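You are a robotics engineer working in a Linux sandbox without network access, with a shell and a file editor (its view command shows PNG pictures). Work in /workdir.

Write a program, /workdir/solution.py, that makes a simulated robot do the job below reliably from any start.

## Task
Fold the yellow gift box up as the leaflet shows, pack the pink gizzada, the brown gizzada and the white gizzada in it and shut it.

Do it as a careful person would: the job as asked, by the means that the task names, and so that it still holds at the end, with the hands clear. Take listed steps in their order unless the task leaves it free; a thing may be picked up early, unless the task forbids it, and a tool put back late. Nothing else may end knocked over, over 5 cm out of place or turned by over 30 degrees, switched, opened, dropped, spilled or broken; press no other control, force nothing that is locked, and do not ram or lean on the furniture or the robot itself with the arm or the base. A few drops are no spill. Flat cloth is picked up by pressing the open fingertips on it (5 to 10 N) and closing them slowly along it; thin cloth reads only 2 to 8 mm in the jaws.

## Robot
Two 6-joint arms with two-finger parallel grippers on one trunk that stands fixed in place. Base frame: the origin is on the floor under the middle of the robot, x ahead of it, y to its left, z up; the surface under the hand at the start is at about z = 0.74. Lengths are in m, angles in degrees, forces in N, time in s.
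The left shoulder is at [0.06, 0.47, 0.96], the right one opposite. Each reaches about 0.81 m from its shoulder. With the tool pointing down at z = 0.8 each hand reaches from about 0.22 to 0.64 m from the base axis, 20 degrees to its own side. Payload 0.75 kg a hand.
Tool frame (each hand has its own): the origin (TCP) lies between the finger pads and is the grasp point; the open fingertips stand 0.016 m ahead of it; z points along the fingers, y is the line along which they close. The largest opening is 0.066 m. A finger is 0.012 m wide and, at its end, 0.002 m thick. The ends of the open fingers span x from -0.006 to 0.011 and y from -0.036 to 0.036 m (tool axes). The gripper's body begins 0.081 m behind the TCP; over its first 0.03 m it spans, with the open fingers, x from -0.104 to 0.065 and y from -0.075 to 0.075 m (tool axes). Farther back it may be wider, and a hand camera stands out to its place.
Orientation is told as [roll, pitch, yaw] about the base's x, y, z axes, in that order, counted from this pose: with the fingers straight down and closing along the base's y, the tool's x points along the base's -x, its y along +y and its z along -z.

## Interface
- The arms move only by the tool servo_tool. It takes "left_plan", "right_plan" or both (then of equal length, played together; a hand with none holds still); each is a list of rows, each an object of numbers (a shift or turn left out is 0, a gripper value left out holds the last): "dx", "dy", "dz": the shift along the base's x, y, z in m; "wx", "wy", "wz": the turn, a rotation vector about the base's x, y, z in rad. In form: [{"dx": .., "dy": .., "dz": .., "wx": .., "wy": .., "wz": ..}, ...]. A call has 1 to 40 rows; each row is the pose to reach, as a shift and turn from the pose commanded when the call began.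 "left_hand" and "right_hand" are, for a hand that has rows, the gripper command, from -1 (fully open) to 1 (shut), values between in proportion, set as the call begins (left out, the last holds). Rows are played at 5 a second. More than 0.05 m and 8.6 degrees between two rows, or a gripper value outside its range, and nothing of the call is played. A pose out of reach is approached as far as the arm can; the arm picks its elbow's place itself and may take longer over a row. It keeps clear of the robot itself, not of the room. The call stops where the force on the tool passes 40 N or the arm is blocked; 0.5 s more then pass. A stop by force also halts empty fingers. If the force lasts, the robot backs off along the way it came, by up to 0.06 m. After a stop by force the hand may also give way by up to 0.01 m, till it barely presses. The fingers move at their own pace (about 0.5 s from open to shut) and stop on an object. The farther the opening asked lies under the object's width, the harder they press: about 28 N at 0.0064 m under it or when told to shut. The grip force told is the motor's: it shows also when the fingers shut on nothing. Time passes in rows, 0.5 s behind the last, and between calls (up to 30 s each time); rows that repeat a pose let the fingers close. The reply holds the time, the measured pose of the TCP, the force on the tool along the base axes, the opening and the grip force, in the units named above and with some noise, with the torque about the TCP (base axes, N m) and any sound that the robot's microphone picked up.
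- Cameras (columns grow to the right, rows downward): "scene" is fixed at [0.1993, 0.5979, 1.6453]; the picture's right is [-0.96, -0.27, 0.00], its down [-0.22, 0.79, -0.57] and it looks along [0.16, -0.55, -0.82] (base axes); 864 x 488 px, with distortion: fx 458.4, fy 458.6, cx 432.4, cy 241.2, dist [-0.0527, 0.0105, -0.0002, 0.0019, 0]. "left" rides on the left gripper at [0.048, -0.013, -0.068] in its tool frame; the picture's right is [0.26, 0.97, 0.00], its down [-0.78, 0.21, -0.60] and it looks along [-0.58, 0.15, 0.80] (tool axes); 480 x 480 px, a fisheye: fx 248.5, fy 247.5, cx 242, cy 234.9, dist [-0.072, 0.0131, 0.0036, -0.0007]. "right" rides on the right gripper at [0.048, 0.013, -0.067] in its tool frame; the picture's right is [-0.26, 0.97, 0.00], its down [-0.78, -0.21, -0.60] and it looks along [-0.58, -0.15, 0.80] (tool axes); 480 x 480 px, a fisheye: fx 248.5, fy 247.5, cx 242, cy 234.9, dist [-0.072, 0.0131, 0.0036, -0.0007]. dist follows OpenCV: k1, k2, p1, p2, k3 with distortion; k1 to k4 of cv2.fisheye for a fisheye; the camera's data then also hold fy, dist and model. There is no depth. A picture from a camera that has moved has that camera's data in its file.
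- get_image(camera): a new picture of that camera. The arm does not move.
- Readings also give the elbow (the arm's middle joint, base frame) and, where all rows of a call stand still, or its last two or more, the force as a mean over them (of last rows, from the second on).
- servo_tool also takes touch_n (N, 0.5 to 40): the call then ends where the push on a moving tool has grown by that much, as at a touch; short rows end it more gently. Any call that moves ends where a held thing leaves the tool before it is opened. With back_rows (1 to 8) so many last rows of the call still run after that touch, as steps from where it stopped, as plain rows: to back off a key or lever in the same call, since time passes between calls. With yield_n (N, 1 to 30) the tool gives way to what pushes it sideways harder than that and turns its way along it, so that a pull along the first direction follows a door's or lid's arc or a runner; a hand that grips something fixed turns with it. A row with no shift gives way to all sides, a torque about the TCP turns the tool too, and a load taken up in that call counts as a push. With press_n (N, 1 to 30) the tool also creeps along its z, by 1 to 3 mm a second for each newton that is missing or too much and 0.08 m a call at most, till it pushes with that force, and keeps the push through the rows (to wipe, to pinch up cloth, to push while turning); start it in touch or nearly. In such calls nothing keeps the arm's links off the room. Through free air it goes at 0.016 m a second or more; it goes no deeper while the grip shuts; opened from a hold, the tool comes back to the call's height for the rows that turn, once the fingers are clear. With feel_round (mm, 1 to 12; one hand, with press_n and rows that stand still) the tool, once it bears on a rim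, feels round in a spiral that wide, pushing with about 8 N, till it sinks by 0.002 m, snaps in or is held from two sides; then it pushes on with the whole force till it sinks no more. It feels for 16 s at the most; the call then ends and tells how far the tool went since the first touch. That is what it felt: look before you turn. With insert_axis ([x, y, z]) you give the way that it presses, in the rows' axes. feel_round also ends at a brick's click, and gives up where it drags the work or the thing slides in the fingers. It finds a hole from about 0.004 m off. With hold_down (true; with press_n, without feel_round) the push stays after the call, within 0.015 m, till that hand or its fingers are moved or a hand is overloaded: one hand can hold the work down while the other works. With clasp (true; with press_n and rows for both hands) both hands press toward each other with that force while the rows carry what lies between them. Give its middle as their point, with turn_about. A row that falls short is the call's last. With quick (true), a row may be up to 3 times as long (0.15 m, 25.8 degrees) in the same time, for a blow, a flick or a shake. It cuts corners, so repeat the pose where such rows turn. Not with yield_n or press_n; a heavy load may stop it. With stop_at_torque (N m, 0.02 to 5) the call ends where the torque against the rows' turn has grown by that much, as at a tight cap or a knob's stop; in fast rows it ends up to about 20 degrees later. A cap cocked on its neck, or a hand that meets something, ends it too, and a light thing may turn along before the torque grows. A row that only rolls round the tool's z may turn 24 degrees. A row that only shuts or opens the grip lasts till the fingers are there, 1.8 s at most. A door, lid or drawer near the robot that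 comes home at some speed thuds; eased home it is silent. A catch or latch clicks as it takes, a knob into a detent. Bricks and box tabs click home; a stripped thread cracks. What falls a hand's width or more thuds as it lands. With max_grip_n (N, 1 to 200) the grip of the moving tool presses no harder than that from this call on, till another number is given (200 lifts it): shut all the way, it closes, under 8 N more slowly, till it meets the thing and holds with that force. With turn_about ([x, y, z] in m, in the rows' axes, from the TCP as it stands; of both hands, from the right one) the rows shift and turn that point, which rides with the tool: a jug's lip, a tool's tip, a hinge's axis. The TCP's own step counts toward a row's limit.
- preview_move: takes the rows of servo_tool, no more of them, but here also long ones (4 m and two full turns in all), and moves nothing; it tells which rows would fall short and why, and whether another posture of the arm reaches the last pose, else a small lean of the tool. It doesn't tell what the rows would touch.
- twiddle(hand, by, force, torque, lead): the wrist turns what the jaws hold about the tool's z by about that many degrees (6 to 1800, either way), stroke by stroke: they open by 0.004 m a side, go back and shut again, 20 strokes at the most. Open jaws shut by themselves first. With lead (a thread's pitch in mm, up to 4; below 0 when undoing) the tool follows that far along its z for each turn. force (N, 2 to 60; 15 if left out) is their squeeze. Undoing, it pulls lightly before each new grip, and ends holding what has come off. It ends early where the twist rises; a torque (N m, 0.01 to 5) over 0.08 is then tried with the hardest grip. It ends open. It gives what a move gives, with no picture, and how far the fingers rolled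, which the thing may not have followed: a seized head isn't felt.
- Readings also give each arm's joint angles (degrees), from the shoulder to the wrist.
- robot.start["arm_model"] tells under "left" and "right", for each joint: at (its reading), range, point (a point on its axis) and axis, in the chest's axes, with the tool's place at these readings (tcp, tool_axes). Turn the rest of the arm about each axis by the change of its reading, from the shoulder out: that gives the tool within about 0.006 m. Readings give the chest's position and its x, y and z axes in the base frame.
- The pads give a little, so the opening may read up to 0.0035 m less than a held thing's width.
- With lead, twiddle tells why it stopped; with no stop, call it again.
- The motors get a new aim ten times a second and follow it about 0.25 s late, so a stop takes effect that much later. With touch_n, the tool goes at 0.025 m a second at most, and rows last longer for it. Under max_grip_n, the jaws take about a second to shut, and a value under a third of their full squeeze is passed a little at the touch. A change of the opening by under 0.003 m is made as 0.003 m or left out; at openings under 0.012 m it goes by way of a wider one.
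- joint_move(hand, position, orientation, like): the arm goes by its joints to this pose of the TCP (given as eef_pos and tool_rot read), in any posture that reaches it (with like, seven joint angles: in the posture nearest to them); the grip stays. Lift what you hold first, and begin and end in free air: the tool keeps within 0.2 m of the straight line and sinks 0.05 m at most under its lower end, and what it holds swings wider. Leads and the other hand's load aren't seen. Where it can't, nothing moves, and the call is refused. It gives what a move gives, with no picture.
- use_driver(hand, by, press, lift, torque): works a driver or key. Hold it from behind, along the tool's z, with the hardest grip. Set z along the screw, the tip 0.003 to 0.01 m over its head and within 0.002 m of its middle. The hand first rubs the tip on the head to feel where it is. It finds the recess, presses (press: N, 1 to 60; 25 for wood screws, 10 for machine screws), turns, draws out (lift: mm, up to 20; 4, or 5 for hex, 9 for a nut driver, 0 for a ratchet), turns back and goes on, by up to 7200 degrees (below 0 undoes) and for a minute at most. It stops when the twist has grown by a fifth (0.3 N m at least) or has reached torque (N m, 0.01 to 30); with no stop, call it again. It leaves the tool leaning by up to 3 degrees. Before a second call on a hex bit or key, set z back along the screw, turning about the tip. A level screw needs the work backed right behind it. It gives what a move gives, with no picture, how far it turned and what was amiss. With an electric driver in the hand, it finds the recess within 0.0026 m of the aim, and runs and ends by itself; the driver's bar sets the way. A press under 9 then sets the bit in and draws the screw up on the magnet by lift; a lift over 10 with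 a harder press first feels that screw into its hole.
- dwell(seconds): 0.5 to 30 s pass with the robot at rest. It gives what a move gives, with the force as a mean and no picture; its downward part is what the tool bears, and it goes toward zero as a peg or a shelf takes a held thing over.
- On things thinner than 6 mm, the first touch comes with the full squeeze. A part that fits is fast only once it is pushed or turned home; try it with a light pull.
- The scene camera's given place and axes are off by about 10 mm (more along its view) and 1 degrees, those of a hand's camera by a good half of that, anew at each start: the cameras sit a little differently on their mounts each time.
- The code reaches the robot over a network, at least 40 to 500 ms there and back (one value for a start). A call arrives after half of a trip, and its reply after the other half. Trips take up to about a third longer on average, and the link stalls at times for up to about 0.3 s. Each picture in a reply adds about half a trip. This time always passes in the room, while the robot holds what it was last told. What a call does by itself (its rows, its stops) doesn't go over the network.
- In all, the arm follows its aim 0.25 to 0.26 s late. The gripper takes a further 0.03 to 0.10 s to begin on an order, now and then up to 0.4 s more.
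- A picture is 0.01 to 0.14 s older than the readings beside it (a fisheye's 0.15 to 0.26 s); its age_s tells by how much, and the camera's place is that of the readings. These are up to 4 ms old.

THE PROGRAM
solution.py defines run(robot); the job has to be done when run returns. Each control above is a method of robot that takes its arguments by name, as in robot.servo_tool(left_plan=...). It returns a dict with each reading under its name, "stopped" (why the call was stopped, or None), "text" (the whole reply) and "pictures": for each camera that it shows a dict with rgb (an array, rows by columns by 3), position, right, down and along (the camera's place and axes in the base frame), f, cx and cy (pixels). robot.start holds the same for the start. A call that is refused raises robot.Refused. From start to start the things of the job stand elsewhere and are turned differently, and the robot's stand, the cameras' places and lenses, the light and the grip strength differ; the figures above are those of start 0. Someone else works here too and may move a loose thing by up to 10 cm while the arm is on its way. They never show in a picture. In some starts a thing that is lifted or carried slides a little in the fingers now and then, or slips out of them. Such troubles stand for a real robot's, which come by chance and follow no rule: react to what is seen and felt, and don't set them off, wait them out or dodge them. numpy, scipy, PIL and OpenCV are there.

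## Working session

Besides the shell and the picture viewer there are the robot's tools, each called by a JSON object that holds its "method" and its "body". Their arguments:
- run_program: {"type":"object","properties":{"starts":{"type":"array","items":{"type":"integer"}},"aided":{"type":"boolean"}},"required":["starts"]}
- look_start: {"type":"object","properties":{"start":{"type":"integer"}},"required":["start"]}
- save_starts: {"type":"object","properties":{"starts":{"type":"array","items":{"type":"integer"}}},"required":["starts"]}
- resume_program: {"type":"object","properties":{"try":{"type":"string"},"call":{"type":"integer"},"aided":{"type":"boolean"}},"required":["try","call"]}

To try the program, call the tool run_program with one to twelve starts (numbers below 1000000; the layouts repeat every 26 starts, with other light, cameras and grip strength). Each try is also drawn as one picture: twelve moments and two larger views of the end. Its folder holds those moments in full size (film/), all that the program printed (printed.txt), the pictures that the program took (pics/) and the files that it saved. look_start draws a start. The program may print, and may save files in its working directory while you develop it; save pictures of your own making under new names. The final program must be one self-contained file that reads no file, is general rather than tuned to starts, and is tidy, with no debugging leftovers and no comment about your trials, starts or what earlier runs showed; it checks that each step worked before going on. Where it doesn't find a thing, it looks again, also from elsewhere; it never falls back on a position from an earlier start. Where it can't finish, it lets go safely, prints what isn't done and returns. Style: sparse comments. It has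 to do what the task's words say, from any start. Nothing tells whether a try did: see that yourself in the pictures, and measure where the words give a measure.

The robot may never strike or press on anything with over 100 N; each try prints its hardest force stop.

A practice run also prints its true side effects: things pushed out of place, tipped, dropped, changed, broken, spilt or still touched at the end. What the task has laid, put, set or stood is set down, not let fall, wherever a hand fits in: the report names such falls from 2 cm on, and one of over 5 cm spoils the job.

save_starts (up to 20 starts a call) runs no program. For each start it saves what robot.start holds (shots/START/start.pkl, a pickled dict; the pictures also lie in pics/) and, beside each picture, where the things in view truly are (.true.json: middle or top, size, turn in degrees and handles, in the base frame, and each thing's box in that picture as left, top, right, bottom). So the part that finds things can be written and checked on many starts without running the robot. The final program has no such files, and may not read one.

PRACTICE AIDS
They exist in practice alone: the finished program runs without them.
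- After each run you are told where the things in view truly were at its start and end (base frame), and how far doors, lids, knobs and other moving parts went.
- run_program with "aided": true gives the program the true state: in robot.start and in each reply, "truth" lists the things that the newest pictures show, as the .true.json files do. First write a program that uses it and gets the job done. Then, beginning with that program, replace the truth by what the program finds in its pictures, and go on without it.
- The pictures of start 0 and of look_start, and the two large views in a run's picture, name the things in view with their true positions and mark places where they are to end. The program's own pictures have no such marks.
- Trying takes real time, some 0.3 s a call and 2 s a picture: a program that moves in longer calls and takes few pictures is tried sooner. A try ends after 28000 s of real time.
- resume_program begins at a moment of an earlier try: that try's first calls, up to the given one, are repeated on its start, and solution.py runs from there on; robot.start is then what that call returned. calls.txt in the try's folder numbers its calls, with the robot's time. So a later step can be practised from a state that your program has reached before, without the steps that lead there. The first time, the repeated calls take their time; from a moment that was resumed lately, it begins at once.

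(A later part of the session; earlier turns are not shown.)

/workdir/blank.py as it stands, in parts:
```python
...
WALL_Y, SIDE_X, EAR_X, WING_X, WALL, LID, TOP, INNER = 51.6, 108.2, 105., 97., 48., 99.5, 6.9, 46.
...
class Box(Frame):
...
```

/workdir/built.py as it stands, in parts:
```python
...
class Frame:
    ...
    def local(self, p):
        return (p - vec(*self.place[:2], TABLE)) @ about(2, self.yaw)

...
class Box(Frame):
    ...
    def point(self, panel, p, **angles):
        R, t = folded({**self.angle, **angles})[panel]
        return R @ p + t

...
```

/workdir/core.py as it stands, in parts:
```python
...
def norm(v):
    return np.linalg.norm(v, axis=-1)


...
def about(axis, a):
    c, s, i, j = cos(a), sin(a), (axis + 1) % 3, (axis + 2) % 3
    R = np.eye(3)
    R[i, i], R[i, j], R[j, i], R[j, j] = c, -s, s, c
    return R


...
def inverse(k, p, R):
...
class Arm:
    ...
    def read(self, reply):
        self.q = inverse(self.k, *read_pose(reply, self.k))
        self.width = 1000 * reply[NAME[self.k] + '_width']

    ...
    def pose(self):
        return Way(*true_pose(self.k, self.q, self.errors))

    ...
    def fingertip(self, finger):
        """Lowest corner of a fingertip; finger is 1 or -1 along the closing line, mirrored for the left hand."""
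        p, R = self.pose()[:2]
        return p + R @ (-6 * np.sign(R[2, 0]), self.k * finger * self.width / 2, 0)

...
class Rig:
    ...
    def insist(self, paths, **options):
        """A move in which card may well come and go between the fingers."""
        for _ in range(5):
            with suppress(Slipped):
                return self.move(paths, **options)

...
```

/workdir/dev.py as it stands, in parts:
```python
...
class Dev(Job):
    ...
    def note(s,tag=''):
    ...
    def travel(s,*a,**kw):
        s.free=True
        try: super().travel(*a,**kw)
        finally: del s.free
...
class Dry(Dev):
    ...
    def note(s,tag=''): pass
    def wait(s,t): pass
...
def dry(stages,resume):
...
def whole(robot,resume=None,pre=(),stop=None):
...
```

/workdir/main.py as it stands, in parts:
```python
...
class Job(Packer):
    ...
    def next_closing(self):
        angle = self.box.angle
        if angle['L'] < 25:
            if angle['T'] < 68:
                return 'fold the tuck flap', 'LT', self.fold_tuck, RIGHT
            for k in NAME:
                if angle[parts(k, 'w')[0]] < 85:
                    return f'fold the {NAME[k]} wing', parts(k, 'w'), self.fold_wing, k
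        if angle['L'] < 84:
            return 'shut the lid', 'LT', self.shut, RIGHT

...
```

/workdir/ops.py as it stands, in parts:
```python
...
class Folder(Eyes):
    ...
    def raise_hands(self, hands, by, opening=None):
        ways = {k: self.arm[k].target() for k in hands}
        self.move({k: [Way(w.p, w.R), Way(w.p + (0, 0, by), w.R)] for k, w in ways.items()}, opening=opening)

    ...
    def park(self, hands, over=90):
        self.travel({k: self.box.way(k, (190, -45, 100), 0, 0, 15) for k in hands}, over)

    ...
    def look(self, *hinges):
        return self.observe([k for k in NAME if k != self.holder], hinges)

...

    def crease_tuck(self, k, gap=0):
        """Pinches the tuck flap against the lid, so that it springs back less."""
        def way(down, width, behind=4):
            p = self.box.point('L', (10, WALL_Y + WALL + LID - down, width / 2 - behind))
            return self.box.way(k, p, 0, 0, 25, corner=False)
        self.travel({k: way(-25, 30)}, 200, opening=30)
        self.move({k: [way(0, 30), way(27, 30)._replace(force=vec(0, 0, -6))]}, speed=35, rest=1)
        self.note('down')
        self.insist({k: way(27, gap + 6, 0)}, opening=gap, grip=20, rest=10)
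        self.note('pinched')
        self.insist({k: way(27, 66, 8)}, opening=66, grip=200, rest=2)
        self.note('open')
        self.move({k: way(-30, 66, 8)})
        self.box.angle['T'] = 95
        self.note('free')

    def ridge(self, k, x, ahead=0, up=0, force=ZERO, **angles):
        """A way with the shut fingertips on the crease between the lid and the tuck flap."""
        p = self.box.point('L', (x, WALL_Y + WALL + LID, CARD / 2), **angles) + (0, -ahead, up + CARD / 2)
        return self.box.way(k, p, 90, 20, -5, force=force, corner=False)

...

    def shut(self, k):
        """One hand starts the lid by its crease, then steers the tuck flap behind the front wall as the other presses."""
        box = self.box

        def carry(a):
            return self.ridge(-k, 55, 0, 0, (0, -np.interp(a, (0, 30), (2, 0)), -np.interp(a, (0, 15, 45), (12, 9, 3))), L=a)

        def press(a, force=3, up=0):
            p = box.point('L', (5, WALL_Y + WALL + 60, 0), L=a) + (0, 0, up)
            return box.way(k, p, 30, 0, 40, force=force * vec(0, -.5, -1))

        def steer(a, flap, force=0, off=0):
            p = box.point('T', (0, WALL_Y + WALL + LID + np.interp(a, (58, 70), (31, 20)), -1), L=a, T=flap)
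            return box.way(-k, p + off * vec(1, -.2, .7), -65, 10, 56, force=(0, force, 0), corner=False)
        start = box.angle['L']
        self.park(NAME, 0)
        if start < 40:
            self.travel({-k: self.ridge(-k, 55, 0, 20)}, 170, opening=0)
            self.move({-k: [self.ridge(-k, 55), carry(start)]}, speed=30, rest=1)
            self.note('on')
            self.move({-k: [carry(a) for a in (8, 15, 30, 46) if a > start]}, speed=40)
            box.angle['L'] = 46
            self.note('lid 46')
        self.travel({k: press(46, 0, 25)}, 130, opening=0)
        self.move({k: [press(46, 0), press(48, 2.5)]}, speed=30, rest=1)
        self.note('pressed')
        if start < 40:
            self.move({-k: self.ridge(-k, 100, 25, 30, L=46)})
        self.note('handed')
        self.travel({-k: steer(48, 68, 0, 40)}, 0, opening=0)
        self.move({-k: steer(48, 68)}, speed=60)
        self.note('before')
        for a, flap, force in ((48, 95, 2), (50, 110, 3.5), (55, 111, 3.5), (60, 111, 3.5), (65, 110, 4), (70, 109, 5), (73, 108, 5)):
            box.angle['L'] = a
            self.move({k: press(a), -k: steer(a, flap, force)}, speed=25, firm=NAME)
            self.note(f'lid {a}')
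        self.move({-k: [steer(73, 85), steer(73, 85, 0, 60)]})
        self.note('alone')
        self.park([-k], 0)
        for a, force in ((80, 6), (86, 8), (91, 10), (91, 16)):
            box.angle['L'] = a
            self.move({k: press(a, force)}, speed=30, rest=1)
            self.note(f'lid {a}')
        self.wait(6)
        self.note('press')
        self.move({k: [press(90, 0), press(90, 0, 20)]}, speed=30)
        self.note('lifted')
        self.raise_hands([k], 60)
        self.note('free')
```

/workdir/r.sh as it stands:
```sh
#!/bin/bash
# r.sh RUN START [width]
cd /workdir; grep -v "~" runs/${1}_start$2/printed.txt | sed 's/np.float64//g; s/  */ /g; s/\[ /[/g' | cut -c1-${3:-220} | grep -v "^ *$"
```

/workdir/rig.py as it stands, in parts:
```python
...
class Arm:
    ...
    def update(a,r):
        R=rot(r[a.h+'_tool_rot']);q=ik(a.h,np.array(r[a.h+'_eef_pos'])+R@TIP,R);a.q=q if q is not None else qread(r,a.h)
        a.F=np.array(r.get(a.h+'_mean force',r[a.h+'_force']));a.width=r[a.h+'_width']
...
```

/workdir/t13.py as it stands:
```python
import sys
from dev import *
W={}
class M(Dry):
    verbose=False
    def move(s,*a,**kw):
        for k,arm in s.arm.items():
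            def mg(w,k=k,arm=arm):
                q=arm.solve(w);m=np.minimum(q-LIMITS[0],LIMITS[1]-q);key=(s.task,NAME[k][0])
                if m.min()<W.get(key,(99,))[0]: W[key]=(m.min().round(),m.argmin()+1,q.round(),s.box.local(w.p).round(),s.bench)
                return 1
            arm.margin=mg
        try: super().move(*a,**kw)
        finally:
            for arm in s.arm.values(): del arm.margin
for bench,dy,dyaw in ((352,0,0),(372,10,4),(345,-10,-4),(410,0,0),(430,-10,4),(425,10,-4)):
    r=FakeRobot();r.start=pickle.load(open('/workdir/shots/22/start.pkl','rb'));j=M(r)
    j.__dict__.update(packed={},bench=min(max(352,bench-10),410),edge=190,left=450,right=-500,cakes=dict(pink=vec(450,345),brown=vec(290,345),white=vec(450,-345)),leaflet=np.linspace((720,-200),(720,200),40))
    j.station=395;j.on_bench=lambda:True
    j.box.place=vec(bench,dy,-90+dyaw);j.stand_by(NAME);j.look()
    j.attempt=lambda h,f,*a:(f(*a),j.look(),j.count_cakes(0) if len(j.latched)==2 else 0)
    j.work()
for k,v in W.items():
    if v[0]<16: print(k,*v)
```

```bash
cd /workdir && ./r.sh 074 17 230 | sed 's/| \(pink\|brown\|white\) \[[^]]*\] //g' | grep -v "sweep\|behind\|agreem" | head -75
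```

```text
491 down | l [-137 18 208] e[0 0 1] w66 g0 | r [11 35 111] e[1 -6 -11] w30 g2 | box d[-0.9 -4.9] 0.1 B=90 F=90 L=2 T=140 lo=89 lt=80 rbe=89 ri=95 ro=89 rt=84 rw
492 pinched | r [13 50 119] e[3 1 -3] w8 g21 | box d[1.6 5.4] 0.7 tilt 6 L=-2 T=172
493 open | r [10 27 122] e[0 -1 0] w66 g0 | box d[0.6 3.4] 0.8 L=1 T=97
494 free | r [11 26 178] e[1 -1 -1] w66 g0 | box d[1.2 2. ] 0.3 
498 looked | l [-142 14 206] e[0 -1 -2] w66 g0 | r [135 17 208] e[-2 2 1] w66 g0 | box d[-1.3 -3.6] -0.0 lbe=89 li=99
 seen [401.7 12.5 -90. ] T=97/97 ro=85/89 rt=78/84 ri=99/95
== fold the left wing call 498 t 980.3
500 pinned | r [-30 47 151] e[0 -1 0] w0 g19 | box d[-1.4 -3.6] -0.0 T=106 lfe=89
508 pinched | l [-74 48 95] e[1 -1 -2] w5 g21 | box d[-1.3 -4.2] 0.2 lw=172
509 dwell | box d[-1.3 -4.2] 0.2 
510 open | l [-73 32 98] e[2 -1 0] w66 g0 | box d[-1.4 -4.2] 0.2 lw=98
514 free | l [-181 -45 103] e[3 0 1] w66 g0 | r [182 -43 101] e[-2 2 0] w0 g19 | box d[-1.4 -4.1] 0.2 rfe=89
518 looked | l [-141 19 209] e[-1 -2 1] w66 g0 | r [137 19 209] e[-2 0 1] w66 g0 | box d[-2. -4.1] -0.1 T=97
 seen [401.8 11.9 -89.6] lw=97/98 ro=85/89 rt=78/84 ri=99/95
== fold the right wing call 518 t 1020.0
520 pinned | l [31 48 151] e[1 0 0] w0 g18 | box d[-2.1 -4. ] -0.2 T=103
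528 pinched | r [75 47 96] e[0 -2 -1] w5 g23 | box d[-2.2 -4.4] -0.4 rw=172
529 dwell | box d[-2.2 -4.5] -0.4 
530 open | r [74 32 98] e[-1 0 1] w66 g0 | box d[-2.2 -4.5] -0.4 rw=98
534 free | l [-183 -44 101] e[1 1 -1] w0 g18 | r [182 -47 103] e[-2 -2 1] w66 g0 | box d[-2.1 -4.6] -0.4 L=2
538 looked | l [-139 21 208] e[0 0 1] w66 g0 | r [140 21 210] e[0 0 2] w66 g0 | box d[-1.9 -4.2] -0.2 L=1 T=97
 seen [401.4 12.2 -89.9] rw=88/98 ro=85/89 rt=78/84 ri=99/95
== shut the lid call 538 t 1059.8
541 on | l [-55 47 151] e[0 -1 1] w0 g19 | r [185 -47 101] e[1 -2 -1] w66 g0 | box d[-1.9 -4.1] -0.1 T=99
542 lid 46 | l [-55 -19 122] e[0 1 3] w0 g18 | box d[-1.8 -4.3] -0.1 B=91 L=43 T=97
544 pressed | r [0 3 94] e[-1 -2 -1] w0 g19 | box d[-1.8 -4. ] -0.3 L=49
545 handed | l [-95 -43 149] e[5 3 -1] w0 g19 | box d[-1.8 -3.9] -0.3 
547 before | l [0 -53 104] e[0 -1 0] w0 g18 | box d[-1.8 -4.1] -0.2 L=52
548 lid 48 | l [-2 -41 93] e[-2 3 1] w0 g19 | box d[-0.8 -4.2] -0.1 L=54 T=99
549 lid 50 | l [1 -39 86] e[1 -1 1] w0 g19 | r [1 2 89] e[0 -2 -3] w0 g19 | box d[-0.1 -2.2] -0.0 T=111
550 lid 55 | l [-1 -37 76] e[-1 3 0] w0 g19 | r [1 5 94] e[0 5 5] w0 g20 | box d[-0.7 -1.6] -0.1 L=49 T=116
551 lid 60 | l [-1 -38 71] e[-1 4 1] w0 g19 | r [1 3 91] e[0 6 7] w0 g19 | box d[-0.7 -2.1] -0.1 L=53 T=117
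552 lid 65 | l [-2 -41 67] e[-2 3 1] w0 g19 | r [1 -2 83] e[0 3 4] w0 g19 | box d[-0.7 -2.1] -0.2 L=61
553 lid 70 | l [-1 -45 62] e[-1 1 -1] w0 g18 | r [1 -6 75] e[0 1 0] w0 g19 | box d[-0.1 -2.4] -0.3 L=70
554 lid 73 | l [-1 -47 56] e[-1 -1 -2] w0 g19 | r [1 -8 70] e[0 0 -2] w0 g19 | box d[-0.1 -2.4] -0.3 L=75
555 alone | l [-59 -67 101] e[1 -1 -2] w0 g19 | box d[0.1 -4.4] -0.2 L=79 T=99
557 lid 80 | l [-184 -44 100] e[1 1 -1] w0 g19 | r [2 -14 57] e[1 -4 -8] w0 g19 | box d[0.1 -6.3] -0.1 L=87 rw=95
558 lid 86 | r [1 -16 53] e[0 -5 -6] w0 g19 | box d[0.1 -8.3] -0.1 L=91 T=97
559 lid 91 | r [1 -16 53] e[0 -5 -1] w0 g19 | box d[0.1 -8.3] -0.1 
560 lid 91 | box d[0.1 -8.3] -0.1 
561 press | box d[0.1 -8.5] -0.1 
562 lifted | r [0 -14 74] e[-1 -3 -1] w0 g19 | box d[-0.4 -8.2] -0.2 L=73 T=101
563 free | r [3 -13 134] e[2 -2 -1] w0 g19 | box d[-0.4 -8.6] -0.2 L=56 T=97
567 looked | l [-142 23 208] e[-1 -1 0] w66 g0 | r [139 26 207] e[1 2 -1] w66 g0 | box d[-1.7 -4.6] -0.0 
 seen [397.6 10.7 -90. ] L=55/56 T=97/nan rw=88/95 ro=84/89 rt=78/84 ri=99/95
== shut the lid call 567 t 1121.9
570 pressed | l [-185 -46 100] e[-1 -1 -2] w66 g0 | r [0 -2 87] e[-1 -5 -6] w0 g18 | box d[-1.9 -4.9] -0.1 L=57
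570 handed | box d[-1.9 -4.9] -0.1 
572 before | l [1 -53 102] e[1 2 1] w0 g18 | box d[-1.9 -4.8] -0.2 L=59
573 lid 48 | l [-3 -43 91] e[-3 3 2] w0 g19 | box d[-1.9 -4.7] -0.1 
574 lid 50 | l [0 -39 84] e[0 2 2] w0 g19 | r [2 -1 85] e[1 -2 -7] w0 g18 | box d[-1.3 2.3] -0.6 L=63
575 lid 55 | l [1 -38 77] e[1 4 3] w0 g18 | r [1 1 93] e[0 3 6] w0 g18 | box d[-1.7 5.8] -0.8 L=59
576 lid 60 | l [-1 -41 67] e[-1 3 -1] w0 g18 | r [0 -2 88] e[-1 3 5] w0 g18 | box d[-1.7 6.2] -0.8 L=62
577 lid 65 | l [-3 -42 65] e[-3 3 1] w0 g19 | r [0 -4 85] e[-1 3 7] w0 g18 | box d[-1.7 5.7] -0.8 L=65
578 lid 70 | l [-2 -44 61] e[-2 2 1] w0 g19 | r [-1 -4 84] e[-2 5 10] w0 g18 | box d[-1.9 5.3] -0.8 
579 lid 73 | l [-1 -47 55] e[-1 0 0] w0 g18 | r [-1 -4 84] e[-2 6 13] w0 g18 | box d[-1.9 5.1] -0.8 F=89 T=95
580 alone | l [-59 -66 98] e[1 1 -1] w0 g18 | box d[-1.9 5.1] -0.8 B=90 L=67 T=93
582 lid 80 | l [-183 -42 101] e[1 3 0] w0 g18 | r [-1 -17 61] e[-2 -5 -2] w0 g18 | box d[-3.3 -1.5] 1.1 B=92 F=91 L=84 T=64
583 lid 86 | r [-2 -17 60] e[-3 -5 3] w0 g18 | box d[-3.3 -1.5] 1.1 T=58
584 lid 91 | r [-1 -17 59] e[-2 -5 7] w0 g18 | box d[-3.3 -1.5] 1.1 L=86 T=51
585 lid 91 | box d[-3.3 -1.5] 1.1 T=47
586 press | box d[-3.4 -1.7] 1.1 T=36
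587 lifted | r [0 -17 71] e[-1 -4 -2] w0 g18 | box d[-3.2 -1.8] 1.0 L=76 T=64
588 free | r [1 -14 129] e[0 -1 -4] w0 g18 | box d[-3.1 -2.4] 1.1 L=56
592 looked | l [-136 23 207] e[2 2 0] w66 g0 | r [144 16 206] e[2 0 -2] w66 g0 | box d[-1.8 -4.5] 0.1 
 seen [399.5 11.9 -89. ] L=55/56 T=65/nan lo=86/90 rw=88/95 ro=85/89 rt=78/84 ri=99/95
== shut the lid call 592 t 1171.1
595 pressed | l [-185 -45 102] e[0 0 0] w66 g0 | r [2 0 86] e[1 -3 -7] w0 g18 | box d[-1.9 -4.3] 0.0 L=58
595 handed | box d[-1.9 -4.3] 0.0 
597 before | l [-1 -55 100] e[-1 0 0] w0 g19 | box d[-1.9 -4.3] 0.0 L=59
598 lid 48 | l [-2 -44 91] e[-2 2 1] w0 g19 | box d[-1.7 -2.4] -0.4 L=61 T=78
599 lid 50 | l [-2 -34 83] e[-2 7 1] w0 g19 | r [2 -1 84] e[1 -2 -7] w0 g18 | box d[-1. 9.7] -1.0 L=66 T=80
600 lid 55 | l [0 -37 77] e[0 5 4] w0 g19 | r [-1 -1 94] e[-2 1 7] w0 g18 | box d[-0.8 10.7] -1.0 
601 lid 60 | l [1 -42 69] e[1 2 2] w0 g20 | r [1 -4 86] e[0 0 3] w0 g18 | box d[-0.8 10.7] -1.0 
602 lid 65 | l [0 -44 64] e[0 2 1] w0 g20 | r [-2 -5 87] e[-3 2 8] w0 g18 | box d[-0.7 10.7] -1.0 L=67
```

```bash
cd /workdir && python3 - <<'E'
s=open('ops.py').read()
a=s.index("    def crease_tuck(");b=s.index("    def ridge(self, k,")
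s=s[:a]+s[b:]
a=s.index("    def shut(self, k):")
s=s[:a]+'''    def shut(self, k):
        """One hand starts the lid by its crease, then steers the tuck flap behind the front wall as the other presses."""
        box = self.box

        def carry(a):
            return self.ridge(-k, 55, 0, 0, (0, -np.interp(a, (0, 30), (2, 0)), -np.interp(a, (0, 15, 45), (12, 9, 3))), L=a)

        def press(a, force=2, back=0, off=0):
            """One fingertip is on the lid; the other keeps the box from sliding back."""
            stop = vec(0, WALL_Y + 2, 39)
            span = box.point('L', (0, WALL_Y + WALL + 47, 0), L=a) - stop
            way = box.way(k, stop + 54 * span / norm(span), 0, np.degrees(np.arctan(span[2] / span[1])), 50, 27, (0, -back, -force))
            return way._replace(p=way.p - off * way.R[:, 2] + (0, 0, off / 2))

        def steer(a, flap, force=0, off=0):
            p = box.point('T', (0, WALL_Y + WALL + LID + np.interp(a, (58, 70), (31, 20)), -1), L=a, T=flap)
            return box.way(-k, p + off * vec(1, -.2, .7), -65, 10, 56, force=(0, force, 0), corner=False)
        start, flap = box.angle['L'], box.angle['T']
        self.park(NAME, 0)
        if start < 40:
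            self.travel({-k: self.ridge(-k, 55, 0, 20)}, 170, opening=0)
            self.move({-k: [self.ridge(-k, 55), carry(start)]}, speed=30, rest=1)
            self.note('on')
            self.move({-k: [carry(a) for a in (8, 15, 30, 50) if a > start]}, speed=40)
            box.angle['L'] = 46
            self.note('lid 46')
        self.travel({k: press(50, 0, 0, 35)}, 110, opening=54)
        self.move({k: [press(50, 0, 0, 8), press(52)]}, speed=30, rest=1)
        self.note('pressed')
        if start < 40:
            self.move({-k: self.ridge(-k, 100, 25, 30, L=46)})
        box.angle['L'] = 52
        self.note('handed')
        self.travel({-k: steer(52, flap - 15, 0, 40)}, 0, opening=0)
        self.move({-k: steer(52, flap - 15)}, speed=60)
        self.note('before')
        for a, bent in ((52, flap + 8), (53, 100), (55, 111), (60, 111), (65, 110), (70, 109), (73, 108)):
            box.angle['L'] = a
            force = (bent - flap) * np.interp(a, (58, 70), (.13, .19))
            self.insist({k: press(a, 2, force), -k: steer(a, bent, force)}, speed=25, firm=NAME)
            self.note(f'lid {a}')
        self.move({-k: [steer(73, 85), steer(73, 85, 0, 60)], k: press(73)})
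        self.note('alone')
        self.park([-k], 0)
        for a, force in ((80, 6), (86, 8), (91, 10), (91, 16)):
            box.angle['L'] = a
            self.insist({k: press(a, force)}, speed=30, rest=1)
            self.note(f'lid {a}')
            print('   tips', [box.local(self.arm[k].fingertip(f)) for f in (1, -1)])
        self.wait(6)
        self.note('press')
        self.insist({k: press(90, 0, 0, 25)}, speed=30)
        self.note('lifted')
        self.raise_hands([k], 60)
        self.note('free')
'''
open('ops.py','w').write(s)
E
cat > t15.py <<'E'
from dev import *
j=dry(['j.shut(RIGHT),j.look("T")'],('073_start17',529))
E
python3 t15.py; python3 t13.py | grep shut
```

```text
   ~ 534 L.f-/L=-3 L.f-/T=-3 L.f+/T=-3 L.f+/L=-3 R.f+/L=2 R.f+/rw=4 R.joint2=7
   ~ 535 R.joint2=1
   ~ 536 R.joint2=2
   ~ 537 R.f+/L=0 R.f-/B=1 R.joint2=2
   ~ 538 R.joint2=2
   ~ 541 R.joint2=4
   ~ 542 R.joint2=8
   ~ 546 L.body/stand=3
   ~ 547 R.f+/L=0 R.f-/B=1
   tips [array([-0. ,  3.9, 60.1]), array([-0. , 53.6, 39. ])]
   tips [array([ 0. ,  2.1, 55.3]), array([ 0. , 53.6, 39. ])]
   tips [array([-0. ,  1. , 51.2]), array([-0. , 53.6, 39. ])]
   tips [array([-0. ,  1. , 51.2]), array([-0. , 53.6, 39. ])]
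== dry j.shut(RIGHT),j.look("T") 554
('shut the lid', 'r') -4.0 2 [ 33.  73.  35.  68.  84. -47.] [ 3. 45. 71.] 410
```

```bash
cd /workdir && grep -n "stand" geo.py | head -3; cat > t14.py <<'E'
from dev import *
def mg(k,w):
    q=inverse(k,w.p,w.R);m=np.minimum(q-LIMITS[0],LIMITS[1]-q);return int(m.min().round()),int(m.argmin()+1)
box=Box();box.angle.update(B=90,F=90);box.place=vec(402,20,-90)
for s,dx,x0 in ((47,0,0),(47,20,0),(47,30,0),(42,35,0),(42,35,-15),(40,42,-10)):
  for lean in (20,30,40,50,60):
    out=[]
    for a in (50,60,73,91):
        stop=vec(x0+dx,WALL_Y+2,39);lid=box.point('L',(x0,WALL_Y+WALL+s,0),L=a);sp=lid-stop
        facing=np.degrees(np.arctan2(sp[0],-sp[1]));tilt=-np.degrees(np.arcsin(sp[2]/norm(sp)))
        w=box.way(RIGHT,lid,facing,tilt,lean,norm(sp)/2)
        out.append((mg(RIGHT,w),round(norm(sp))))
        if a==50: u=-(w.R[:,2]@about(2,box.yaw))
    print(s,dx,x0,lean,out,u.round(2))
E
python3 t14.py
```

```text
53:            out[f'{h}.{m}/stand']=np.maximum(V[:,0]-185,V[:,2]-880).min()+10
47 0 0 20 [((-12, 2), 56), ((-10, 2), 55), ((-9, 2), 53), ((3, 2), 50)] [0.3 0.7 0.6]
47 0 0 30 [((-13, 2), 56), ((-11, 2), 55), ((-10, 2), 53), ((12, 2), 50)] [0.5 0.7 0.6]
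47 0 0 40 [((-14, 2), 56), ((-7, 2), 55), ((5, 2), 53), ((15, 2), 50)] [0.6 0.6 0.5]
47 0 0 50 [((-3, 2), 56), ((3, 2), 55), ((10, 2), 53), ((17, 2), 50)] [0.8 0.5 0.4]
47 0 0 60 [((3, 2), 56), ((7, 2), 55), ((11, 2), 53), ((16, 2), 50)] [0.9 0.4 0.3]
47 20 0 20 [((2, 2), 59), ((4, 2), 58), ((9, 2), 57), ((16, 2), 54)] [0.6 0.4 0.7]
47 20 0 30 [((11, 2), 59), ((13, 2), 58), ((17, 2), 57), ((21, 2), 54)] [0.7 0.3 0.6]
47 20 0 40 [((16, 2), 59), ((18, 2), 58), ((21, 2), 57), ((24, 5), 54)] [0.8 0.2 0.5]
47 20 0 50 [((19, 2), 59), ((20, 2), 58), ((23, 2), 57), ((20, 5), 54)] [0.9 0.  0.5]
47 20 0 60 [((20, 2), 59), ((21, 2), 58), ((22, 2), 57), ((24, 2), 54)] [ 0.9 -0.1  0.3]
47 30 0 20 [((13, 2), 63), ((14, 2), 62), ((16, 2), 61), ((19, 2), 59)] [0.7 0.3 0.7]
47 30 0 30 [((19, 2), 63), ((20, 2), 62), ((22, 2), 61), ((24, 2), 59)] [0.8 0.1 0.7]
47 30 0 40 [((23, 2), 63), ((23, 2), 62), ((25, 2), 61), ((14, 5), 59)] [ 0.8 -0.   0.6]
47 30 0 50 [((24, 2), 63), ((25, 2), 62), ((22, 5), 61), ((11, 5), 59)] [ 0.9 -0.1  0.5]
47 30 0 60 [((24, 2), 63), ((25, 2), 62), ((25, 2), 61), ((22, 5), 59)] [ 0.9 -0.3  0.4]
42 35 0 20 [((18, 2), 62), ((18, 2), 61), ((19, 2), 60), ((20, 2), 57)] [0.7 0.2 0.7]
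42 35 0 30 [((23, 2), 62), ((23, 2), 61), ((24, 2), 60), ((24, 5), 57)] [0.7 0.  0.7]
42 35 0 40 [((25, 5), 62), ((23, 5), 61), ((18, 5), 60), ((9, 5), 57)] [ 0.8 -0.1  0.6]
42 35 0 50 [((23, 5), 62), ((20, 5), 61), ((15, 5), 60), ((7, 5), 57)] [ 0.8 -0.3  0.5]
42 35 0 60 [((25, 4), 62), ((26, 2), 61), ((24, 5), 60), ((14, 4), 57)] [ 0.8 -0.4  0.4]
42 35 -15 20 [((16, 2), 62), ((16, 2), 61), ((16, 2), 60), ((18, 2), 57)] [0.7 0.2 0.7]
42 35 -15 30 [((21, 2), 62), ((21, 2), 61), ((22, 2), 60), ((23, 2), 57)] [0.7 0.  0.7]
42 35 -15 40 [((24, 5), 62), ((22, 5), 61), ((18, 5), 60), ((9, 5), 57)] [ 0.8 -0.1  0.6]
42 35 -15 50 [((22, 5), 62), ((19, 5), 61), ((14, 5), 60), ((5, 5), 57)] [ 0.8 -0.3  0.5]
42 35 -15 60 [((24, 4), 62), ((25, 2), 61), ((22, 5), 60), ((12, 4), 57)] [ 0.8 -0.4  0.4]
40 42 -10 20 [((20, 2), 65), ((20, 2), 64), ((20, 2), 63), ((20, 2), 60)] [0.6 0.1 0.8]
40 42 -10 30 [((25, 2), 65), ((25, 2), 64), ((24, 5), 63), ((21, 5), 60)] [ 0.7 -0.1  0.7]
40 42 -10 40 [((15, 5), 65), ((14, 5), 64), ((10, 5), 63), ((4, 5), 60)] [ 0.7 -0.2  0.6]
40 42 -10 50 [((16, 5), 65), ((13, 5), 64), ((9, 5), 63), ((2, 5), 60)] [ 0.8 -0.4  0.5]
40 42 -10 60 [((6, 4), 65), ((9, 4), 64), ((7, 4), 63), ((-3, 4), 60)] [ 0.8 -0.5  0.4]
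```

```bash
cd /workdir && python3 - <<'E'
def sub(f,a,b):
    s=open(f).read(); assert s.count(a)==1,(f,a,s.count(a)); open(f,'w').write(s.replace(a,b))
sub('ops.py',"""            stop = vec(0, WALL_Y + 2, 39)
            span = box.point('L', (0, WALL_Y + WALL + 47, 0), L=a) - stop
            way = box.way(k, stop + 54 * span / norm(span), 0, np.degrees(np.arctan(span[2] / span[1])), 50, 27, (0, -back, -force))
""","""            stop = vec(8, WALL_Y + 2, 39)
            span = box.point('L', (-12, WALL_Y + WALL + 47, 0), L=a) - stop
            facing, tilt = np.degrees([np.arctan2(-span[0], -span[1]), -np.arcsin(span[2] / norm(span))])
            way = box.way(k, stop + 58 * span / norm(span), facing, tilt, 32, 29, (0, -back, -force))
""")
sub('ops.py',"opening=54)","opening=58)")
E
python3 t15.py; python3 t13.py | grep shut; python3 - <<'E'
import sys; sys.path.insert(0,'/workdir')
from dev import *
box=Box();box.angle.update(B=90,F=90);box.place=vec(402,20,-90)
for a in (50,73,91):
    stop = vec(8, WALL_Y + 2, 39)
    span = box.point('L', (-12, WALL_Y + WALL + 47, 0), L=a) - stop
    facing, tilt = np.degrees([np.arctan2(-span[0], -span[1]), -np.arcsin(span[2] / norm(span))])
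    w = box.way(RIGHT, stop + 58 * span / norm(span), facing, tilt, 32, 29)
    print(facing,tilt,[box.local(w.p+w.R@(x,y,0)) for x in(-6,6) for y in (-29,29)],-(w.R[:,2]@about(2,box.yaw)))
E
```

```text
    q right [ 40.  15. 110.  19.  47. -57.]
    q right [ 39.  21. 102.  22.  54. -57.]
    q right [ 38.  26.  93.  25.  61. -57.]
    q right [ 37.  33.  83.  28.  69. -57.]
    q right [ 37.  40.  71.  31.  77. -56.]
    q right [ 37.  48.  58.  34.  87. -54.]
    q right [ 37.  60.  37.  37.  99. -50.]
    q right [ 37.  74.  11.  42. 112. -43.]
    q right [ 37.  75.  11.  45. 115. -44.]
    q right [ 38.  76.  11.  48. 119. -46.]
    q right [ 39.  77.  11.  50. 122. -48.]
    q right [ 39.  78.  11.  49. 122. -49.]
('shut the lid', 'r') -12.0 2 [ 42.  81.  11.  47. 117. -53.] [ 25. -23.  65.] 410
28.367189922582327 -44.83995757721766 [array([-42.2,  52.7,  43.5]), array([-22.6,  16.5,  84.4]), array([-31.1,  53.6,  39. ]), array([-11.5,  17.4,  79.9])] [0.2 0.8 0.6]
23.269431375750024 -26.892789555350802 [array([-43.4,  52.2,  44.7]), array([-22.9,   4.7,  70.9]), array([-32.9,  53.6,  39. ]), array([-12.4,   6.1,  65.2])] [0.3 0.6 0.8]
22.195699743137318 -11.923687218297923 [array([-44.8,  51. ,  45.2]), array([-23.4,  -1.6,  57.2]), array([-34.9,  53.6,  39. ]), array([-13.4,   1.1,  51. ])] [0.4 0.4 0.8]Traceback (most recent call last):
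  File "/workdir/t15.py", line 2, in <module>
    j=dry(['j.shut(RIGHT),j.look("T")'],('073_start17',529))
  File "/workdir/dev.py", line 157, in dry
    eval(st,dict(globals(),j=job)) if isinstance(st,str) else st(job)
    ~~~~^^^^^^^^^^^^^^^^^^^^^^^^^^
  File "<string>", line 1, in <module>
  File "/workdir/ops.py", line 406, in shut
    self.travel({k: press(50, 0, 0, 35)}, 110, opening=58)
    ~~~~~~~~~~~^^^^^^^^^^^^^^^^^^^^^^^^^^^^^^^^^^^^^^^^^^^
  File "/workdir/dev.py", line 81, in travel
    try: super().travel(*a,**kw)
         ~~~~~~~~~~~~~~^^^^^^^^^
  File "/workdir/core.py", line 294, in travel
    self.move(paths, speed=150, turn=36, opening=opening, grip=None if opening is None else 200)
    ~~~~~~~~~^^^^^^^^^^^^^^^^^^^^^^^^^^^^^^^^^^^^^^^^^^^^^^^^^^^^^^^^^^^^^^^^^^^^^^^^^^^^^^^^^^^
  File "/workdir/dev.py", line 86, in move
    try: super().move(*a,**kw)
         ~~~~~~~~~~~~^^^^^^^^^
  File "/workdir/core.py", line 248, in move
    raise Trouble(f'the {NAME[k]} hand cannot reach there')
core.Trouble: the right hand cannot reach there
```

```bash
cd /workdir && sed -i 's/np.arctan2(-span\[0\], -span\[1\])/np.arctan2(span[0], -span[1])/' ops.py && python3 t15.py; python3 t13.py | grep shut; cat > solution.py <<'E'
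import sys; sys.path.insert(0,'/workdir')
from dev import *
def run(robot):
    whole(robot,resume=('073_start17',529),pre=['j.shut(RIGHT),j.look("L","T")'],stop='shut')
E
```

```text
   ~ 534 L.f-/L=-3 L.f-/T=-3 L.f+/T=-3 L.f+/L=-3 R.f+/L=-1 R.f+/T=-1
   ~ 537 R.f+/L=0 R.f-/B=0 R.f-/L=1
   ~ 546 L.body/stand=3
   ~ 547 R.f-/L=-1 R.f-/B=-1 R.f+/L=0
   tips [array([-12.8,   3.8,  60.1]), array([ 8. , 53.6, 39. ])]
   tips [array([-13.2,   2.1,  55.3]), array([ 8. , 53.6, 39. ])]
   tips [array([-13.5,   1.1,  51.2]), array([ 8. , 53.6, 39. ])]
   tips [array([-13.5,   1.1,  51.2]), array([ 8. , 53.6, 39. ])]
== dry j.shut(RIGHT),j.look("T") 554
('shut the lid', 'r') 12.0 2 [ 37.  57.  62.  64.  60. -42.] [-5. 41. 62.] 352
```

```bash
cd /workdir && sed -i 's/press(50, 0, 0, 35)}, 110, opening=58/press(50, 0, 0, 35)}, 140, opening=58/; s/p + off \* vec(1, -.2, .7)/p + off * vec(1, -.1, .8)/; s/steer(73, 85, 0, 60)/steer(73, 85, 0, 70)/' ops.py && python3 t15.py
```

```text
   ~ 534 L.f-/L=-3 L.f-/T=-3 L.f+/T=-3 L.f+/L=-3
   ~ 537 R.f+/L=0 R.f-/B=0 R.f-/L=1
   ~ 547 R.f-/L=-1 R.f-/B=-1 R.f+/L=0
   tips [array([-12.8,   3.8,  60.1]), array([ 8. , 53.6, 39. ])]
   tips [array([-13.2,   2.1,  55.3]), array([ 8. , 53.6, 39. ])]
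   tips [array([-13.5,   1.1,  51.2]), array([ 8. , 53.6, 39. ])]
   tips [array([-13.5,   1.1,  51.2]), array([ 8. , 53.6, 39. ])]
== dry j.shut(RIGHT),j.look("T") 554
```

{"method": "resume_program", "body": {"try": "073_start17", "call": 529, "aided": true}}

```text
start 17: the program ran to its end; ended at 1107 s after 29 calls; force stops 0; side effects: none; picture: runs/075_start17/film.png
truly, at the start (base frame, m): yellow gift box middle [0.44, -0.002, 0.741], turned 152.0 degrees; pink gizzada middle [0.33, 0.27, 0.749], turned -132.0 degrees; yellow gift box inside top [0.438, -0.005, 0.743], turned 152.0 degrees; brown gizzada middle [0.517, 0.205, 0.749], turned 45.0 degrees; white gizzada middle [0.56, -0.279, 0.749], turned -135.0 degrees; yellow gift box right front ear middle [0.363, 0.123, 0.741], turned to -0.0 degrees (shut 90.0, open 0.0); yellow gift box right inner wall middle [0.275, 0.085, 0.741], turned to 0.0 degrees (shut 90.0, open 0.0); yellow gift box lid middle [0.37, -0.134, 0.741], turned to -0.0 degrees (shut 90.0, open 0.0); yellow gift box right wall top middle [0.299, 0.073, 0.741], turned to 0.0 degrees (shut 90.0, open 0.0); yellow gift box tuck flap middle [0.337, -0.196, 0.741], turned to 0.0 degrees (shut 90.0, open 0.0); yellow gift box right outer wall middle [0.323, 0.06, 0.741], turned to -0.0 degrees (shut 90.0, open 0.0); yellow gift box right lid wing middle [0.269, -0.081, 0.741], turned to 0.0 degrees (shut 90.0, open 0.0); yellow gift box back wall middle [0.405, -0.069, 0.741], turned to -0.0 degrees (shut 90.0, open 0.0); yellow gift box right back ear middle [0.293, -0.008, 0.741], turned to 0.0 degrees (shut 90.0, open 0.0); yellow gift box left lid wing middle [0.471, -0.188, 0.741], turned to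 0.0 degrees (shut 90.0, open 0.0); yellow gift box front wall middle [0.475, 0.065, 0.741], turned to 0.0 degrees (shut 90.0, open 0.0)
truly, at the end (base frame, m): yellow gift box middle [0.332, 0.028, 0.741], turned -99.0 degrees; pink gizzada middle [0.351, 0.089, 0.752], turned 152.0 degrees; yellow gift box inside top [0.336, 0.027, 0.743], turned -99.0 degrees; brown gizzada middle [0.337, -0.04, 0.752], turned 48.0 degrees; white gizzada middle [0.341, 0.025, 0.752], turned -144.0 degrees; yellow gift box left lid wing middle [0.359, 0.12, 0.828], turned to 97.8 degrees (shut 90.0, open 0.0); yellow gift box right lid wing middle [0.33, -0.068, 0.828], turned to 97.3 degrees (shut 90.0, open 0.0); yellow gift box tuck flap middle [0.318, 0.03, 0.875], turned to 73.9 degrees (shut 90.0, open 0.0); yellow gift box left wall top middle [0.348, 0.132, 0.79], turned to 79.8 degrees (shut 90.0, open 0.0); yellow gift box lid middle [0.36, 0.024, 0.834], turned to 25.1 degrees (shut 90.0, open 0.0); yellow gift box right wall top middle [0.316, -0.076, 0.79], turned to 83.9 degrees (shut 90.0, open 0.0); yellow gift box left inner wall middle [0.348, 0.128, 0.767], turned to 99.2 degrees (shut 90.0, open 0.0); yellow gift box left outer wall middle [0.349, 0.135, 0.766], turned to 89.5 degrees (shut 90.0, open 0.0); yellow gift box right outer wall middle [0.315, -0.079, 0.766], turned to 89.4 degrees (shut 90.0, open 0.0); yellow gift box back wall middle [0.382, 0.02, 0.766], turned to 91.2 degrees (shut 90.0, open 0.0); yellow gift box front wall middle [0.281, 0.036, 0.765], turned to 90.1 degrees (shut 90.0, open 0.0)
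truly, parts that move: yellow gift box right front ear turns from 90 (shut) to 0 (open) degrees: -0 at the start, -0 to -0 on the way, -0 at the end; yellow gift box right inner wall turns from 90 (shut) to 0 (open) degrees: 0 at the start, 0 to 95.3 on the way, 95.2 at the end; yellow gift box lid turns from 90 (shut) to 0 (open) degrees: -0 at the start, -0.4 to 45.9 on the way, 25.1 at the end; yellow gift box right wall top turns from 90 (shut) to 0 (open) degrees: 0 at the start, 0 to 83.9 on the way, 83.9 at the end; yellow gift box tuck flap turns from 90 (shut) to 0 (open) degrees: 0 at the start, 0 to 96.6 on the way, 73.9 at the end; yellow gift box right outer wall turns from 90 (shut) to 0 (open) degrees: -0 at the start, -0 to 89.4 on the way, 89.4 at the end; yellow gift box right lid wing turns from 90 (shut) to 0 (open) degrees: 0 at the start, 0 to 172 on the way, 97.3 at the end; yellow gift box back wall turns from 90 (shut) to 0 (open) degrees: -0 at the start, -0 to 91.6 on the way, 91.2 at the end
```

```bash
cd /workdir && cat > v.sh <<'E'
#!/bin/bash
# last run, without cakes
d=$(ls -d /workdir/runs/* | tail -1); grep -v "~" $d/printed.txt | sed 's/np.float64//g; s/  */ /g; s/\[ /[/g; s/| \(pink\|brown\|white\) \[[^]]*\] //g' | cut -c1-${1:-200} | grep -v "^ *$\|agreem"
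E
chmod +x v.sh; ./v.sh
```

```text
532 on | l [-54 50 151] e[1 -1 1] w0 g17 | r [184 -47 101] e[0 -2 0] w66 g0 | box d[-2.1 -3.9] -0.1 B=90 T=94 li=99 lo=90 lt=80 lw=98 ri=95 ro=89 rt=84 rw=98
533 lid 46 | l [-54 -24 119] e[1 0 4] w0 g18 | box d[-2.1 -3.9] -0.1 B=92 F=90 L=45 T=83
535 pressed | r [-1 46 59] e[4 7 -2] w58 g0 | box d[-2.2 -5.4] -0.4 
536 handed | l [-99 -42 152] e[1 2 2] w0 g17 | box d[-11.1 -24.1] -0.4 L=27
538 before | l [-2 -56 97] e[-2 -1 -1] w0 g18 | box d[-5.7 -25.1] 0.6 
539 lid 52 | l [0 -46 89] e[0 1 1] w0 g18 | box d[-5.7 -29.9] 1.1 L=25
540 lid 53 | l [0 -40 83] e[0 3 0] w0 g18 | r [-7 37 61] e[-2 -2 0] w58 g0 | box d[-6.1 -31.5] 0.9 L=23
541 lid 55 | l [-1 -37 79] e[-1 3 1] w0 g18 | r [-5 33 62] e[0 -5 1] w58 g0 | box d[-5.8 -38.7] 0.4 L=20
542 lid 60 | l [-4 -36 70] e[-4 5 -1] w0 g18 | r [-8 28 58] e[-3 -9 -1] w58 g0 | box d[-7.3 -47.5] -0.4 
543 lid 65 | l [-2 -38 70] e[-2 5 3] w0 g17 | r [-10 29 57] e[-4 -6 -1] w58 g0 | box d[-7.5 -48.1] -0.3 
544 lid 70 | l [-1 -41 66] e[-1 4 2] w0 g18 | r [-9 30 57] e[-2 -4 1] w58 g0 | box d[-7.4 -48.4] -0.3 L=22 T=82
545 lid 73 | l [-1 -45 59] e[-1 0 0] w0 g18 | r [-7 31 54] e[0 -2 -1] w58 g0 | box d[-7.4 -49.1] -0.3 
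546 alone | l [-68 -61 117] e[2 -1 0] w0 g18 | box d[-13.4 -55.5] -4.3 B=90 L=18 T=75
548 lid 80 | l [-183 -46 102] e[1 -1 0] w0 g17 | r [-1 33 42] e[6 2 -10] w58 g0 | box d[-15.3 -53.4] -6.1 L=22
 tips [array([-7.1, 5.4, 49.8]), array([13.7, 55.3, 29.4])]
549 lid 86 | r [1 34 39] e[8 3 -11] w58 g0 | box d[-15.3 -54.7] -6.4 L=26
 tips [array([-5.4, 5.6, 43.9]), array([15.8, 57.1, 28.3])]
550 lid 91 | r [3 35 36] e[10 5 -12] w58 g0 | box d[-15.4 -56.3] -6.7 B=92 L=29
 tips [array([-3.1, 6.3, 39.1]), array([18.6, 58.4, 27.6])]
551 lid 91 | box d[-15.2 -57.4] -7.1 
 tips [array([-1.8, 5.7, 37.5]), array([20. , 57.8, 26.4])]
552 press | box d[-15. -57.8] -7.0 
553 lifted | r [7 29 80] e[0 0 -2] w58 g0 | box d[-13.6 -64.3] -8.7 L=25
554 free | r [6 30 140] e[-1 0 -1] w58 g0 | box d[-13.6 -64.3] -8.7 
558 looked | l [-138 58 206] e[1 -2 -1] w66 g0 | r [139 103 205] e[2 0 -2] w66 g0 | box d[-1.7 -3.8] -0.2 
 seen [335.5 25.7 -98.8] L=24/25 T=76/74 lo=86/90 rw=89/97 ro=86/89 rt=78/84 ri=99/95
== shut the lid call 558 t 1105.4
```

```bash
cd /workdir && python3 - <<'E'
s=open('ops.py').read()
a=s.index("    def shut(self, k):")
s=s[:a]+'''    def bend_lid(self, k):
        """Bows the lid by its crease, so that it stays half shut."""
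        def carry(a):
            return self.ridge(k, 40, 0, 0, (0, -np.interp(a, (0, 30), (2, 0)), -np.interp(a, (0, 15, 45), (12, 9, 3))), L=a)
        start = self.box.angle['L']
        self.park(NAME, 0)
        self.travel({k: self.ridge(k, 40, 0, 20)}, 170, opening=0)
        self.move({k: [self.ridge(k, 40), carry(start)]}, speed=30, rest=1)
        self.note('on')
        for a in ((8, 15, 30, 46), (60,), (70,), (80,)):
            self.move({k: [carry(a) for a in a if a > start]}, speed=40)
            self.note(f'lid {a}')
        self.wait(4)
        self.move({k: [self.ridge(k, 40, L=a) for a in (70, 58, 46)] + [self.ridge(k, 40, 0, 25, L=46)]}, speed=40)
        self.box.angle['L'] = 48
        self.note('free')

    def shut(self, k):
        """One hand steers the tuck flap behind the front wall as the other presses the lid down."""
        box = self.box

        def press(a, force=0, back=0, off=0):
            """One fingertip is on the lid; the other keeps the box from sliding back."""
            stop = vec(8, WALL_Y + 3, 39)
            span = box.point('L', (-12, WALL_Y + WALL + 47, 0), L=a) - stop
            facing, tilt = np.degrees([np.arctan2(span[0], -span[1]), -np.arcsin(span[2] / norm(span))])
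            way = box.way(k, stop + 59 * span / norm(span), facing, tilt, 32, 29.5, (0, -back, -force))
            return way._replace(p=way.p - off * way.R[:, 2] + (0, 0, off / 2))

        def steer(a, flap, force=0, off=0):
            p = box.point('T', (0, WALL_Y + WALL + LID + np.interp(a, (58, 70), (28, 20)), -1), L=a, T=flap)
            return box.way(-k, p + off * vec(1, -.1, .8), -65, 10, 56, force=(0, force, 0), corner=False)
        start, flap = min(box.angle['L'], 56), box.angle['T']
        self.park(NAME, 0)
        self.travel({k: press(start, off=35), -k: steer(start, flap - 15, off=40)}, 130, opening={k: 59, -k: 0})
        self.move({k: [press(start, off=8), press(start)], -k: steer(start, flap - 15)}, speed=40)
        self.note('before')
        for a, bent in ((start, flap + 8), (start, 103), (start, 116), (58, 117), (62, 117), (66, 117), (70, 115), (74, 112)):
            box.angle['L'] = a
            force = (bent - flap) * np.interp(a, (58, 70), (.14, .19))
            self.insist({k: press(a, np.interp(a, (52, 66), (1, 3)), .5 * force), -k: steer(a, bent, force)}, speed=25, firm=NAME)
            self.note(f'lid {a:.0f}')
        print('   tips', [box.local(self.arm[k].fingertip(f)) for f in (1, -1)], box.local(self.arm[-k].pose().p))
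        self.insist({-k: [steer(74, 85), steer(74, 85, 0, 70)], k: press(74, 3)})
        self.note('alone')
        self.park([-k], 0)
        for a, force in ((80, 6), (86, 8), (91, 10), (91, 16)):
            box.angle['L'] = a
            self.insist({k: press(a, force)}, speed=30, rest=1)
            self.note(f'lid {a}')
            print('   tips', [box.local(self.arm[k].fingertip(f)) for f in (1, -1)])
        self.wait(6)
        self.note('press')
        self.insist({k: press(90, 0, 0, 25)}, speed=30)
        self.note('lifted')
        self.raise_hands([k], 60)
        self.note('free')
'''
open('ops.py','w').write(s)
s=open('main.py').read()
s=s.replace("""        if angle['L'] < 84:
""","""        if angle['L'] < 40:
            return 'bend the lid', 'LT', self.bend_lid, LEFT
        if angle['L'] < 84:
""")
open('main.py','w').write(s)
E
cat > t15.py <<'E'
from dev import *
j=dry(['j.bend_lid(LEFT),j.look("T")','j.shut(RIGHT),j.look("T")'],('073_start17',529))
E
python3 t15.py; python3 t13.py | grep "the lid"; cat > solution.py <<'E'
import sys; sys.path.insert(0,'/workdir')
from dev import *
def run(robot):
    whole(robot,resume=('073_start17',529),pre=['j.bend_lid(LEFT),j.look("L","T")','j.shut(RIGHT),j.look("L","T")'],stop='lid')
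E
```

```text
   ~ 536 L.cam/T=5
== dry j.bend_lid(LEFT),j.look("T") 538
   tips [array([-12.6,   5.7,  64.8]), array([ 8. , 54.6, 39. ])] [ -0.  -44.3  57.1]
   ~ 550 L.body/stand=7
   ~ 551 R.f+/L=0 R.f-/L=0 R.f-/B=0
   tips [array([-12.9,   3.6,  60.2]), array([ 8. , 54.6, 39. ])]
   tips [array([-13.2,   2. ,  55.4]), array([ 8. , 54.6, 39. ])]
   tips [array([-13.5,   1. ,  51.2]), array([ 8. , 54.6, 39. ])]
   tips [array([-13.5,   1. ,  51.2]), array([ 8. , 54.6, 39. ])]
== dry j.shut(RIGHT),j.look("T") 558
('shut the lid', 'r') 11.0 2 [ 37.  58.  62.  66.  61. -42.] [-5. 43. 63.] 352
```

```bash
cd /workdir && sed -i 's/self.ridge(k, 40, 0, 25, L=46)/self.ridge(k, 40, 0, 50, L=46)/' ops.py && python3 t15.py | head -2
```

```text
   ~ 536 L.cam/T=5
== dry j.bend_lid(LEFT),j.look("T") 538
```

{"method": "resume_program", "body": {"try": "073_start17", "call": 529, "aided": true}}

```text
start 17: the program ran to its end; ended at 1121 s after 37 calls; force stops 0; side effects: none; picture: runs/076_start17/film.png
truly, at the start (base frame, m): yellow gift box middle [0.44, -0.002, 0.741], turned 152.0 degrees; pink gizzada middle [0.33, 0.27, 0.749], turned -132.0 degrees; yellow gift box inside top [0.438, -0.005, 0.743], turned 152.0 degrees; brown gizzada middle [0.517, 0.205, 0.749], turned 45.0 degrees; white gizzada middle [0.56, -0.279, 0.749], turned -135.0 degrees; yellow gift box right front ear middle [0.363, 0.123, 0.741], turned to -0.0 degrees (shut 90.0, open 0.0); yellow gift box right inner wall middle [0.275, 0.085, 0.741], turned to 0.0 degrees (shut 90.0, open 0.0); yellow gift box lid middle [0.37, -0.134, 0.741], turned to -0.0 degrees (shut 90.0, open 0.0); yellow gift box right wall top middle [0.299, 0.073, 0.741], turned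 to 0.0 degrees (shut 90.0, open 0.0); yellow gift box tuck flap middle [0.337, -0.196, 0.741], turned to 0.0 degrees (shut 90.0, open 0.0); yellow gift box right outer wall middle [0.323, 0.06, 0.741], turned to -0.0 degrees (shut 90.0, open 0.0); yellow gift box right lid wing middle [0.269, -0.081, 0.741], turned to 0.0 degrees (shut 90.0, open 0.0); yellow gift box back wall middle [0.405, -0.069, 0.741], turned to -0.0 degrees (shut 90.0, open 0.0); yellow gift box right back ear middle [0.293, -0.008, 0.741], turned to 0.0 degrees (shut 90.0, open 0.0); yellow gift box left lid wing middle [0.471, -0.188, 0.741], turned to 0.0 degrees (shut 90.0, open 0.0); yellow gift box front wall middle [0.475, 0.065, 0.741], turned to 0.0 degrees (shut 90.0, open 0.0)
truly, at the end (base frame, m): yellow gift box right wall top middle [0.389, -0.096, 0.79], turned to 83.8 degrees (shut 90.0, open 0.0); yellow gift box left wall top middle [0.388, 0.114, 0.79], turned to 79.8 degrees (shut 90.0, open 0.0); yellow gift box right lid wing middle [0.389, -0.086, 0.77], turned to 97.4 degrees (shut 90.0, open 0.0); yellow gift box right inner wall middle [0.389, -0.092, 0.767], turned to 95.2 degrees (shut 90.0, open 0.0); yellow gift box right outer wall middle [0.39, -0.1, 0.766], turned to 89.4 degrees (shut 90.0, open 0.0); yellow gift box left lid wing middle [0.388, 0.104, 0.77], turned to 97.9 degrees (shut 90.0, open 0.0); yellow gift box left inner wall middle [0.388, 0.11, 0.767], turned to 99.2 degrees (shut 90.0, open 0.0); yellow gift box left outer wall middle [0.388, 0.117, 0.766], turned to 89.5 degrees (shut 90.0, open 0.0); yellow gift box lid middle [0.389, 0.009, 0.787], turned to 91.1 degrees (shut 90.0, open 0.0); yellow gift box back wall middle [0.439,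 0.009, 0.766], turned to 91.6 degrees (shut 90.0, open 0.0); yellow gift box front wall middle [0.337, 0.009, 0.765], turned to 88.9 degrees (shut 90.0, open 0.0); gift box leaflet middle [0.793, 0.08, 0.873], turned -87.0 degrees
truly, parts that move: yellow gift box right front ear turns from 90 (shut) to 0 (open) degrees: -0 at the start, -0 to -0 on the way, -0 at the end; yellow gift box right inner wall turns from 90 (shut) to 0 (open) degrees: 0 at the start, 0 to 95.3 on the way, 95.2 at the end; yellow gift box lid turns from 90 (shut) to 0 (open) degrees: -0 at the start, -0 to 91.1 on the way, 91.1 at the end; yellow gift box right wall top turns from 90 (shut) to 0 (open) degrees: 0 at the start, 0 to 83.8 on the way, 83.8 at the end; yellow gift box tuck flap turns from 90 (shut) to 0 (open) degrees: 0 at the start, 0 to 119.2 on the way, 88.4 at the end; yellow gift box right outer wall turns from 90 (shut) to 0 (open) degrees: -0 at the start, -0 to 89.4 on the way, 89.4 at the end; yellow gift box right lid wing turns from 90 (shut) to 0 (open) degrees: 0 at the start, 0 to 97.5 on the way, 97.4 at the end; yellow gift box back wall turns from 90 (shut) to 0 (open) degrees: -0 at the start, -0 to 91.6 on the way, 91.6 at the end
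```

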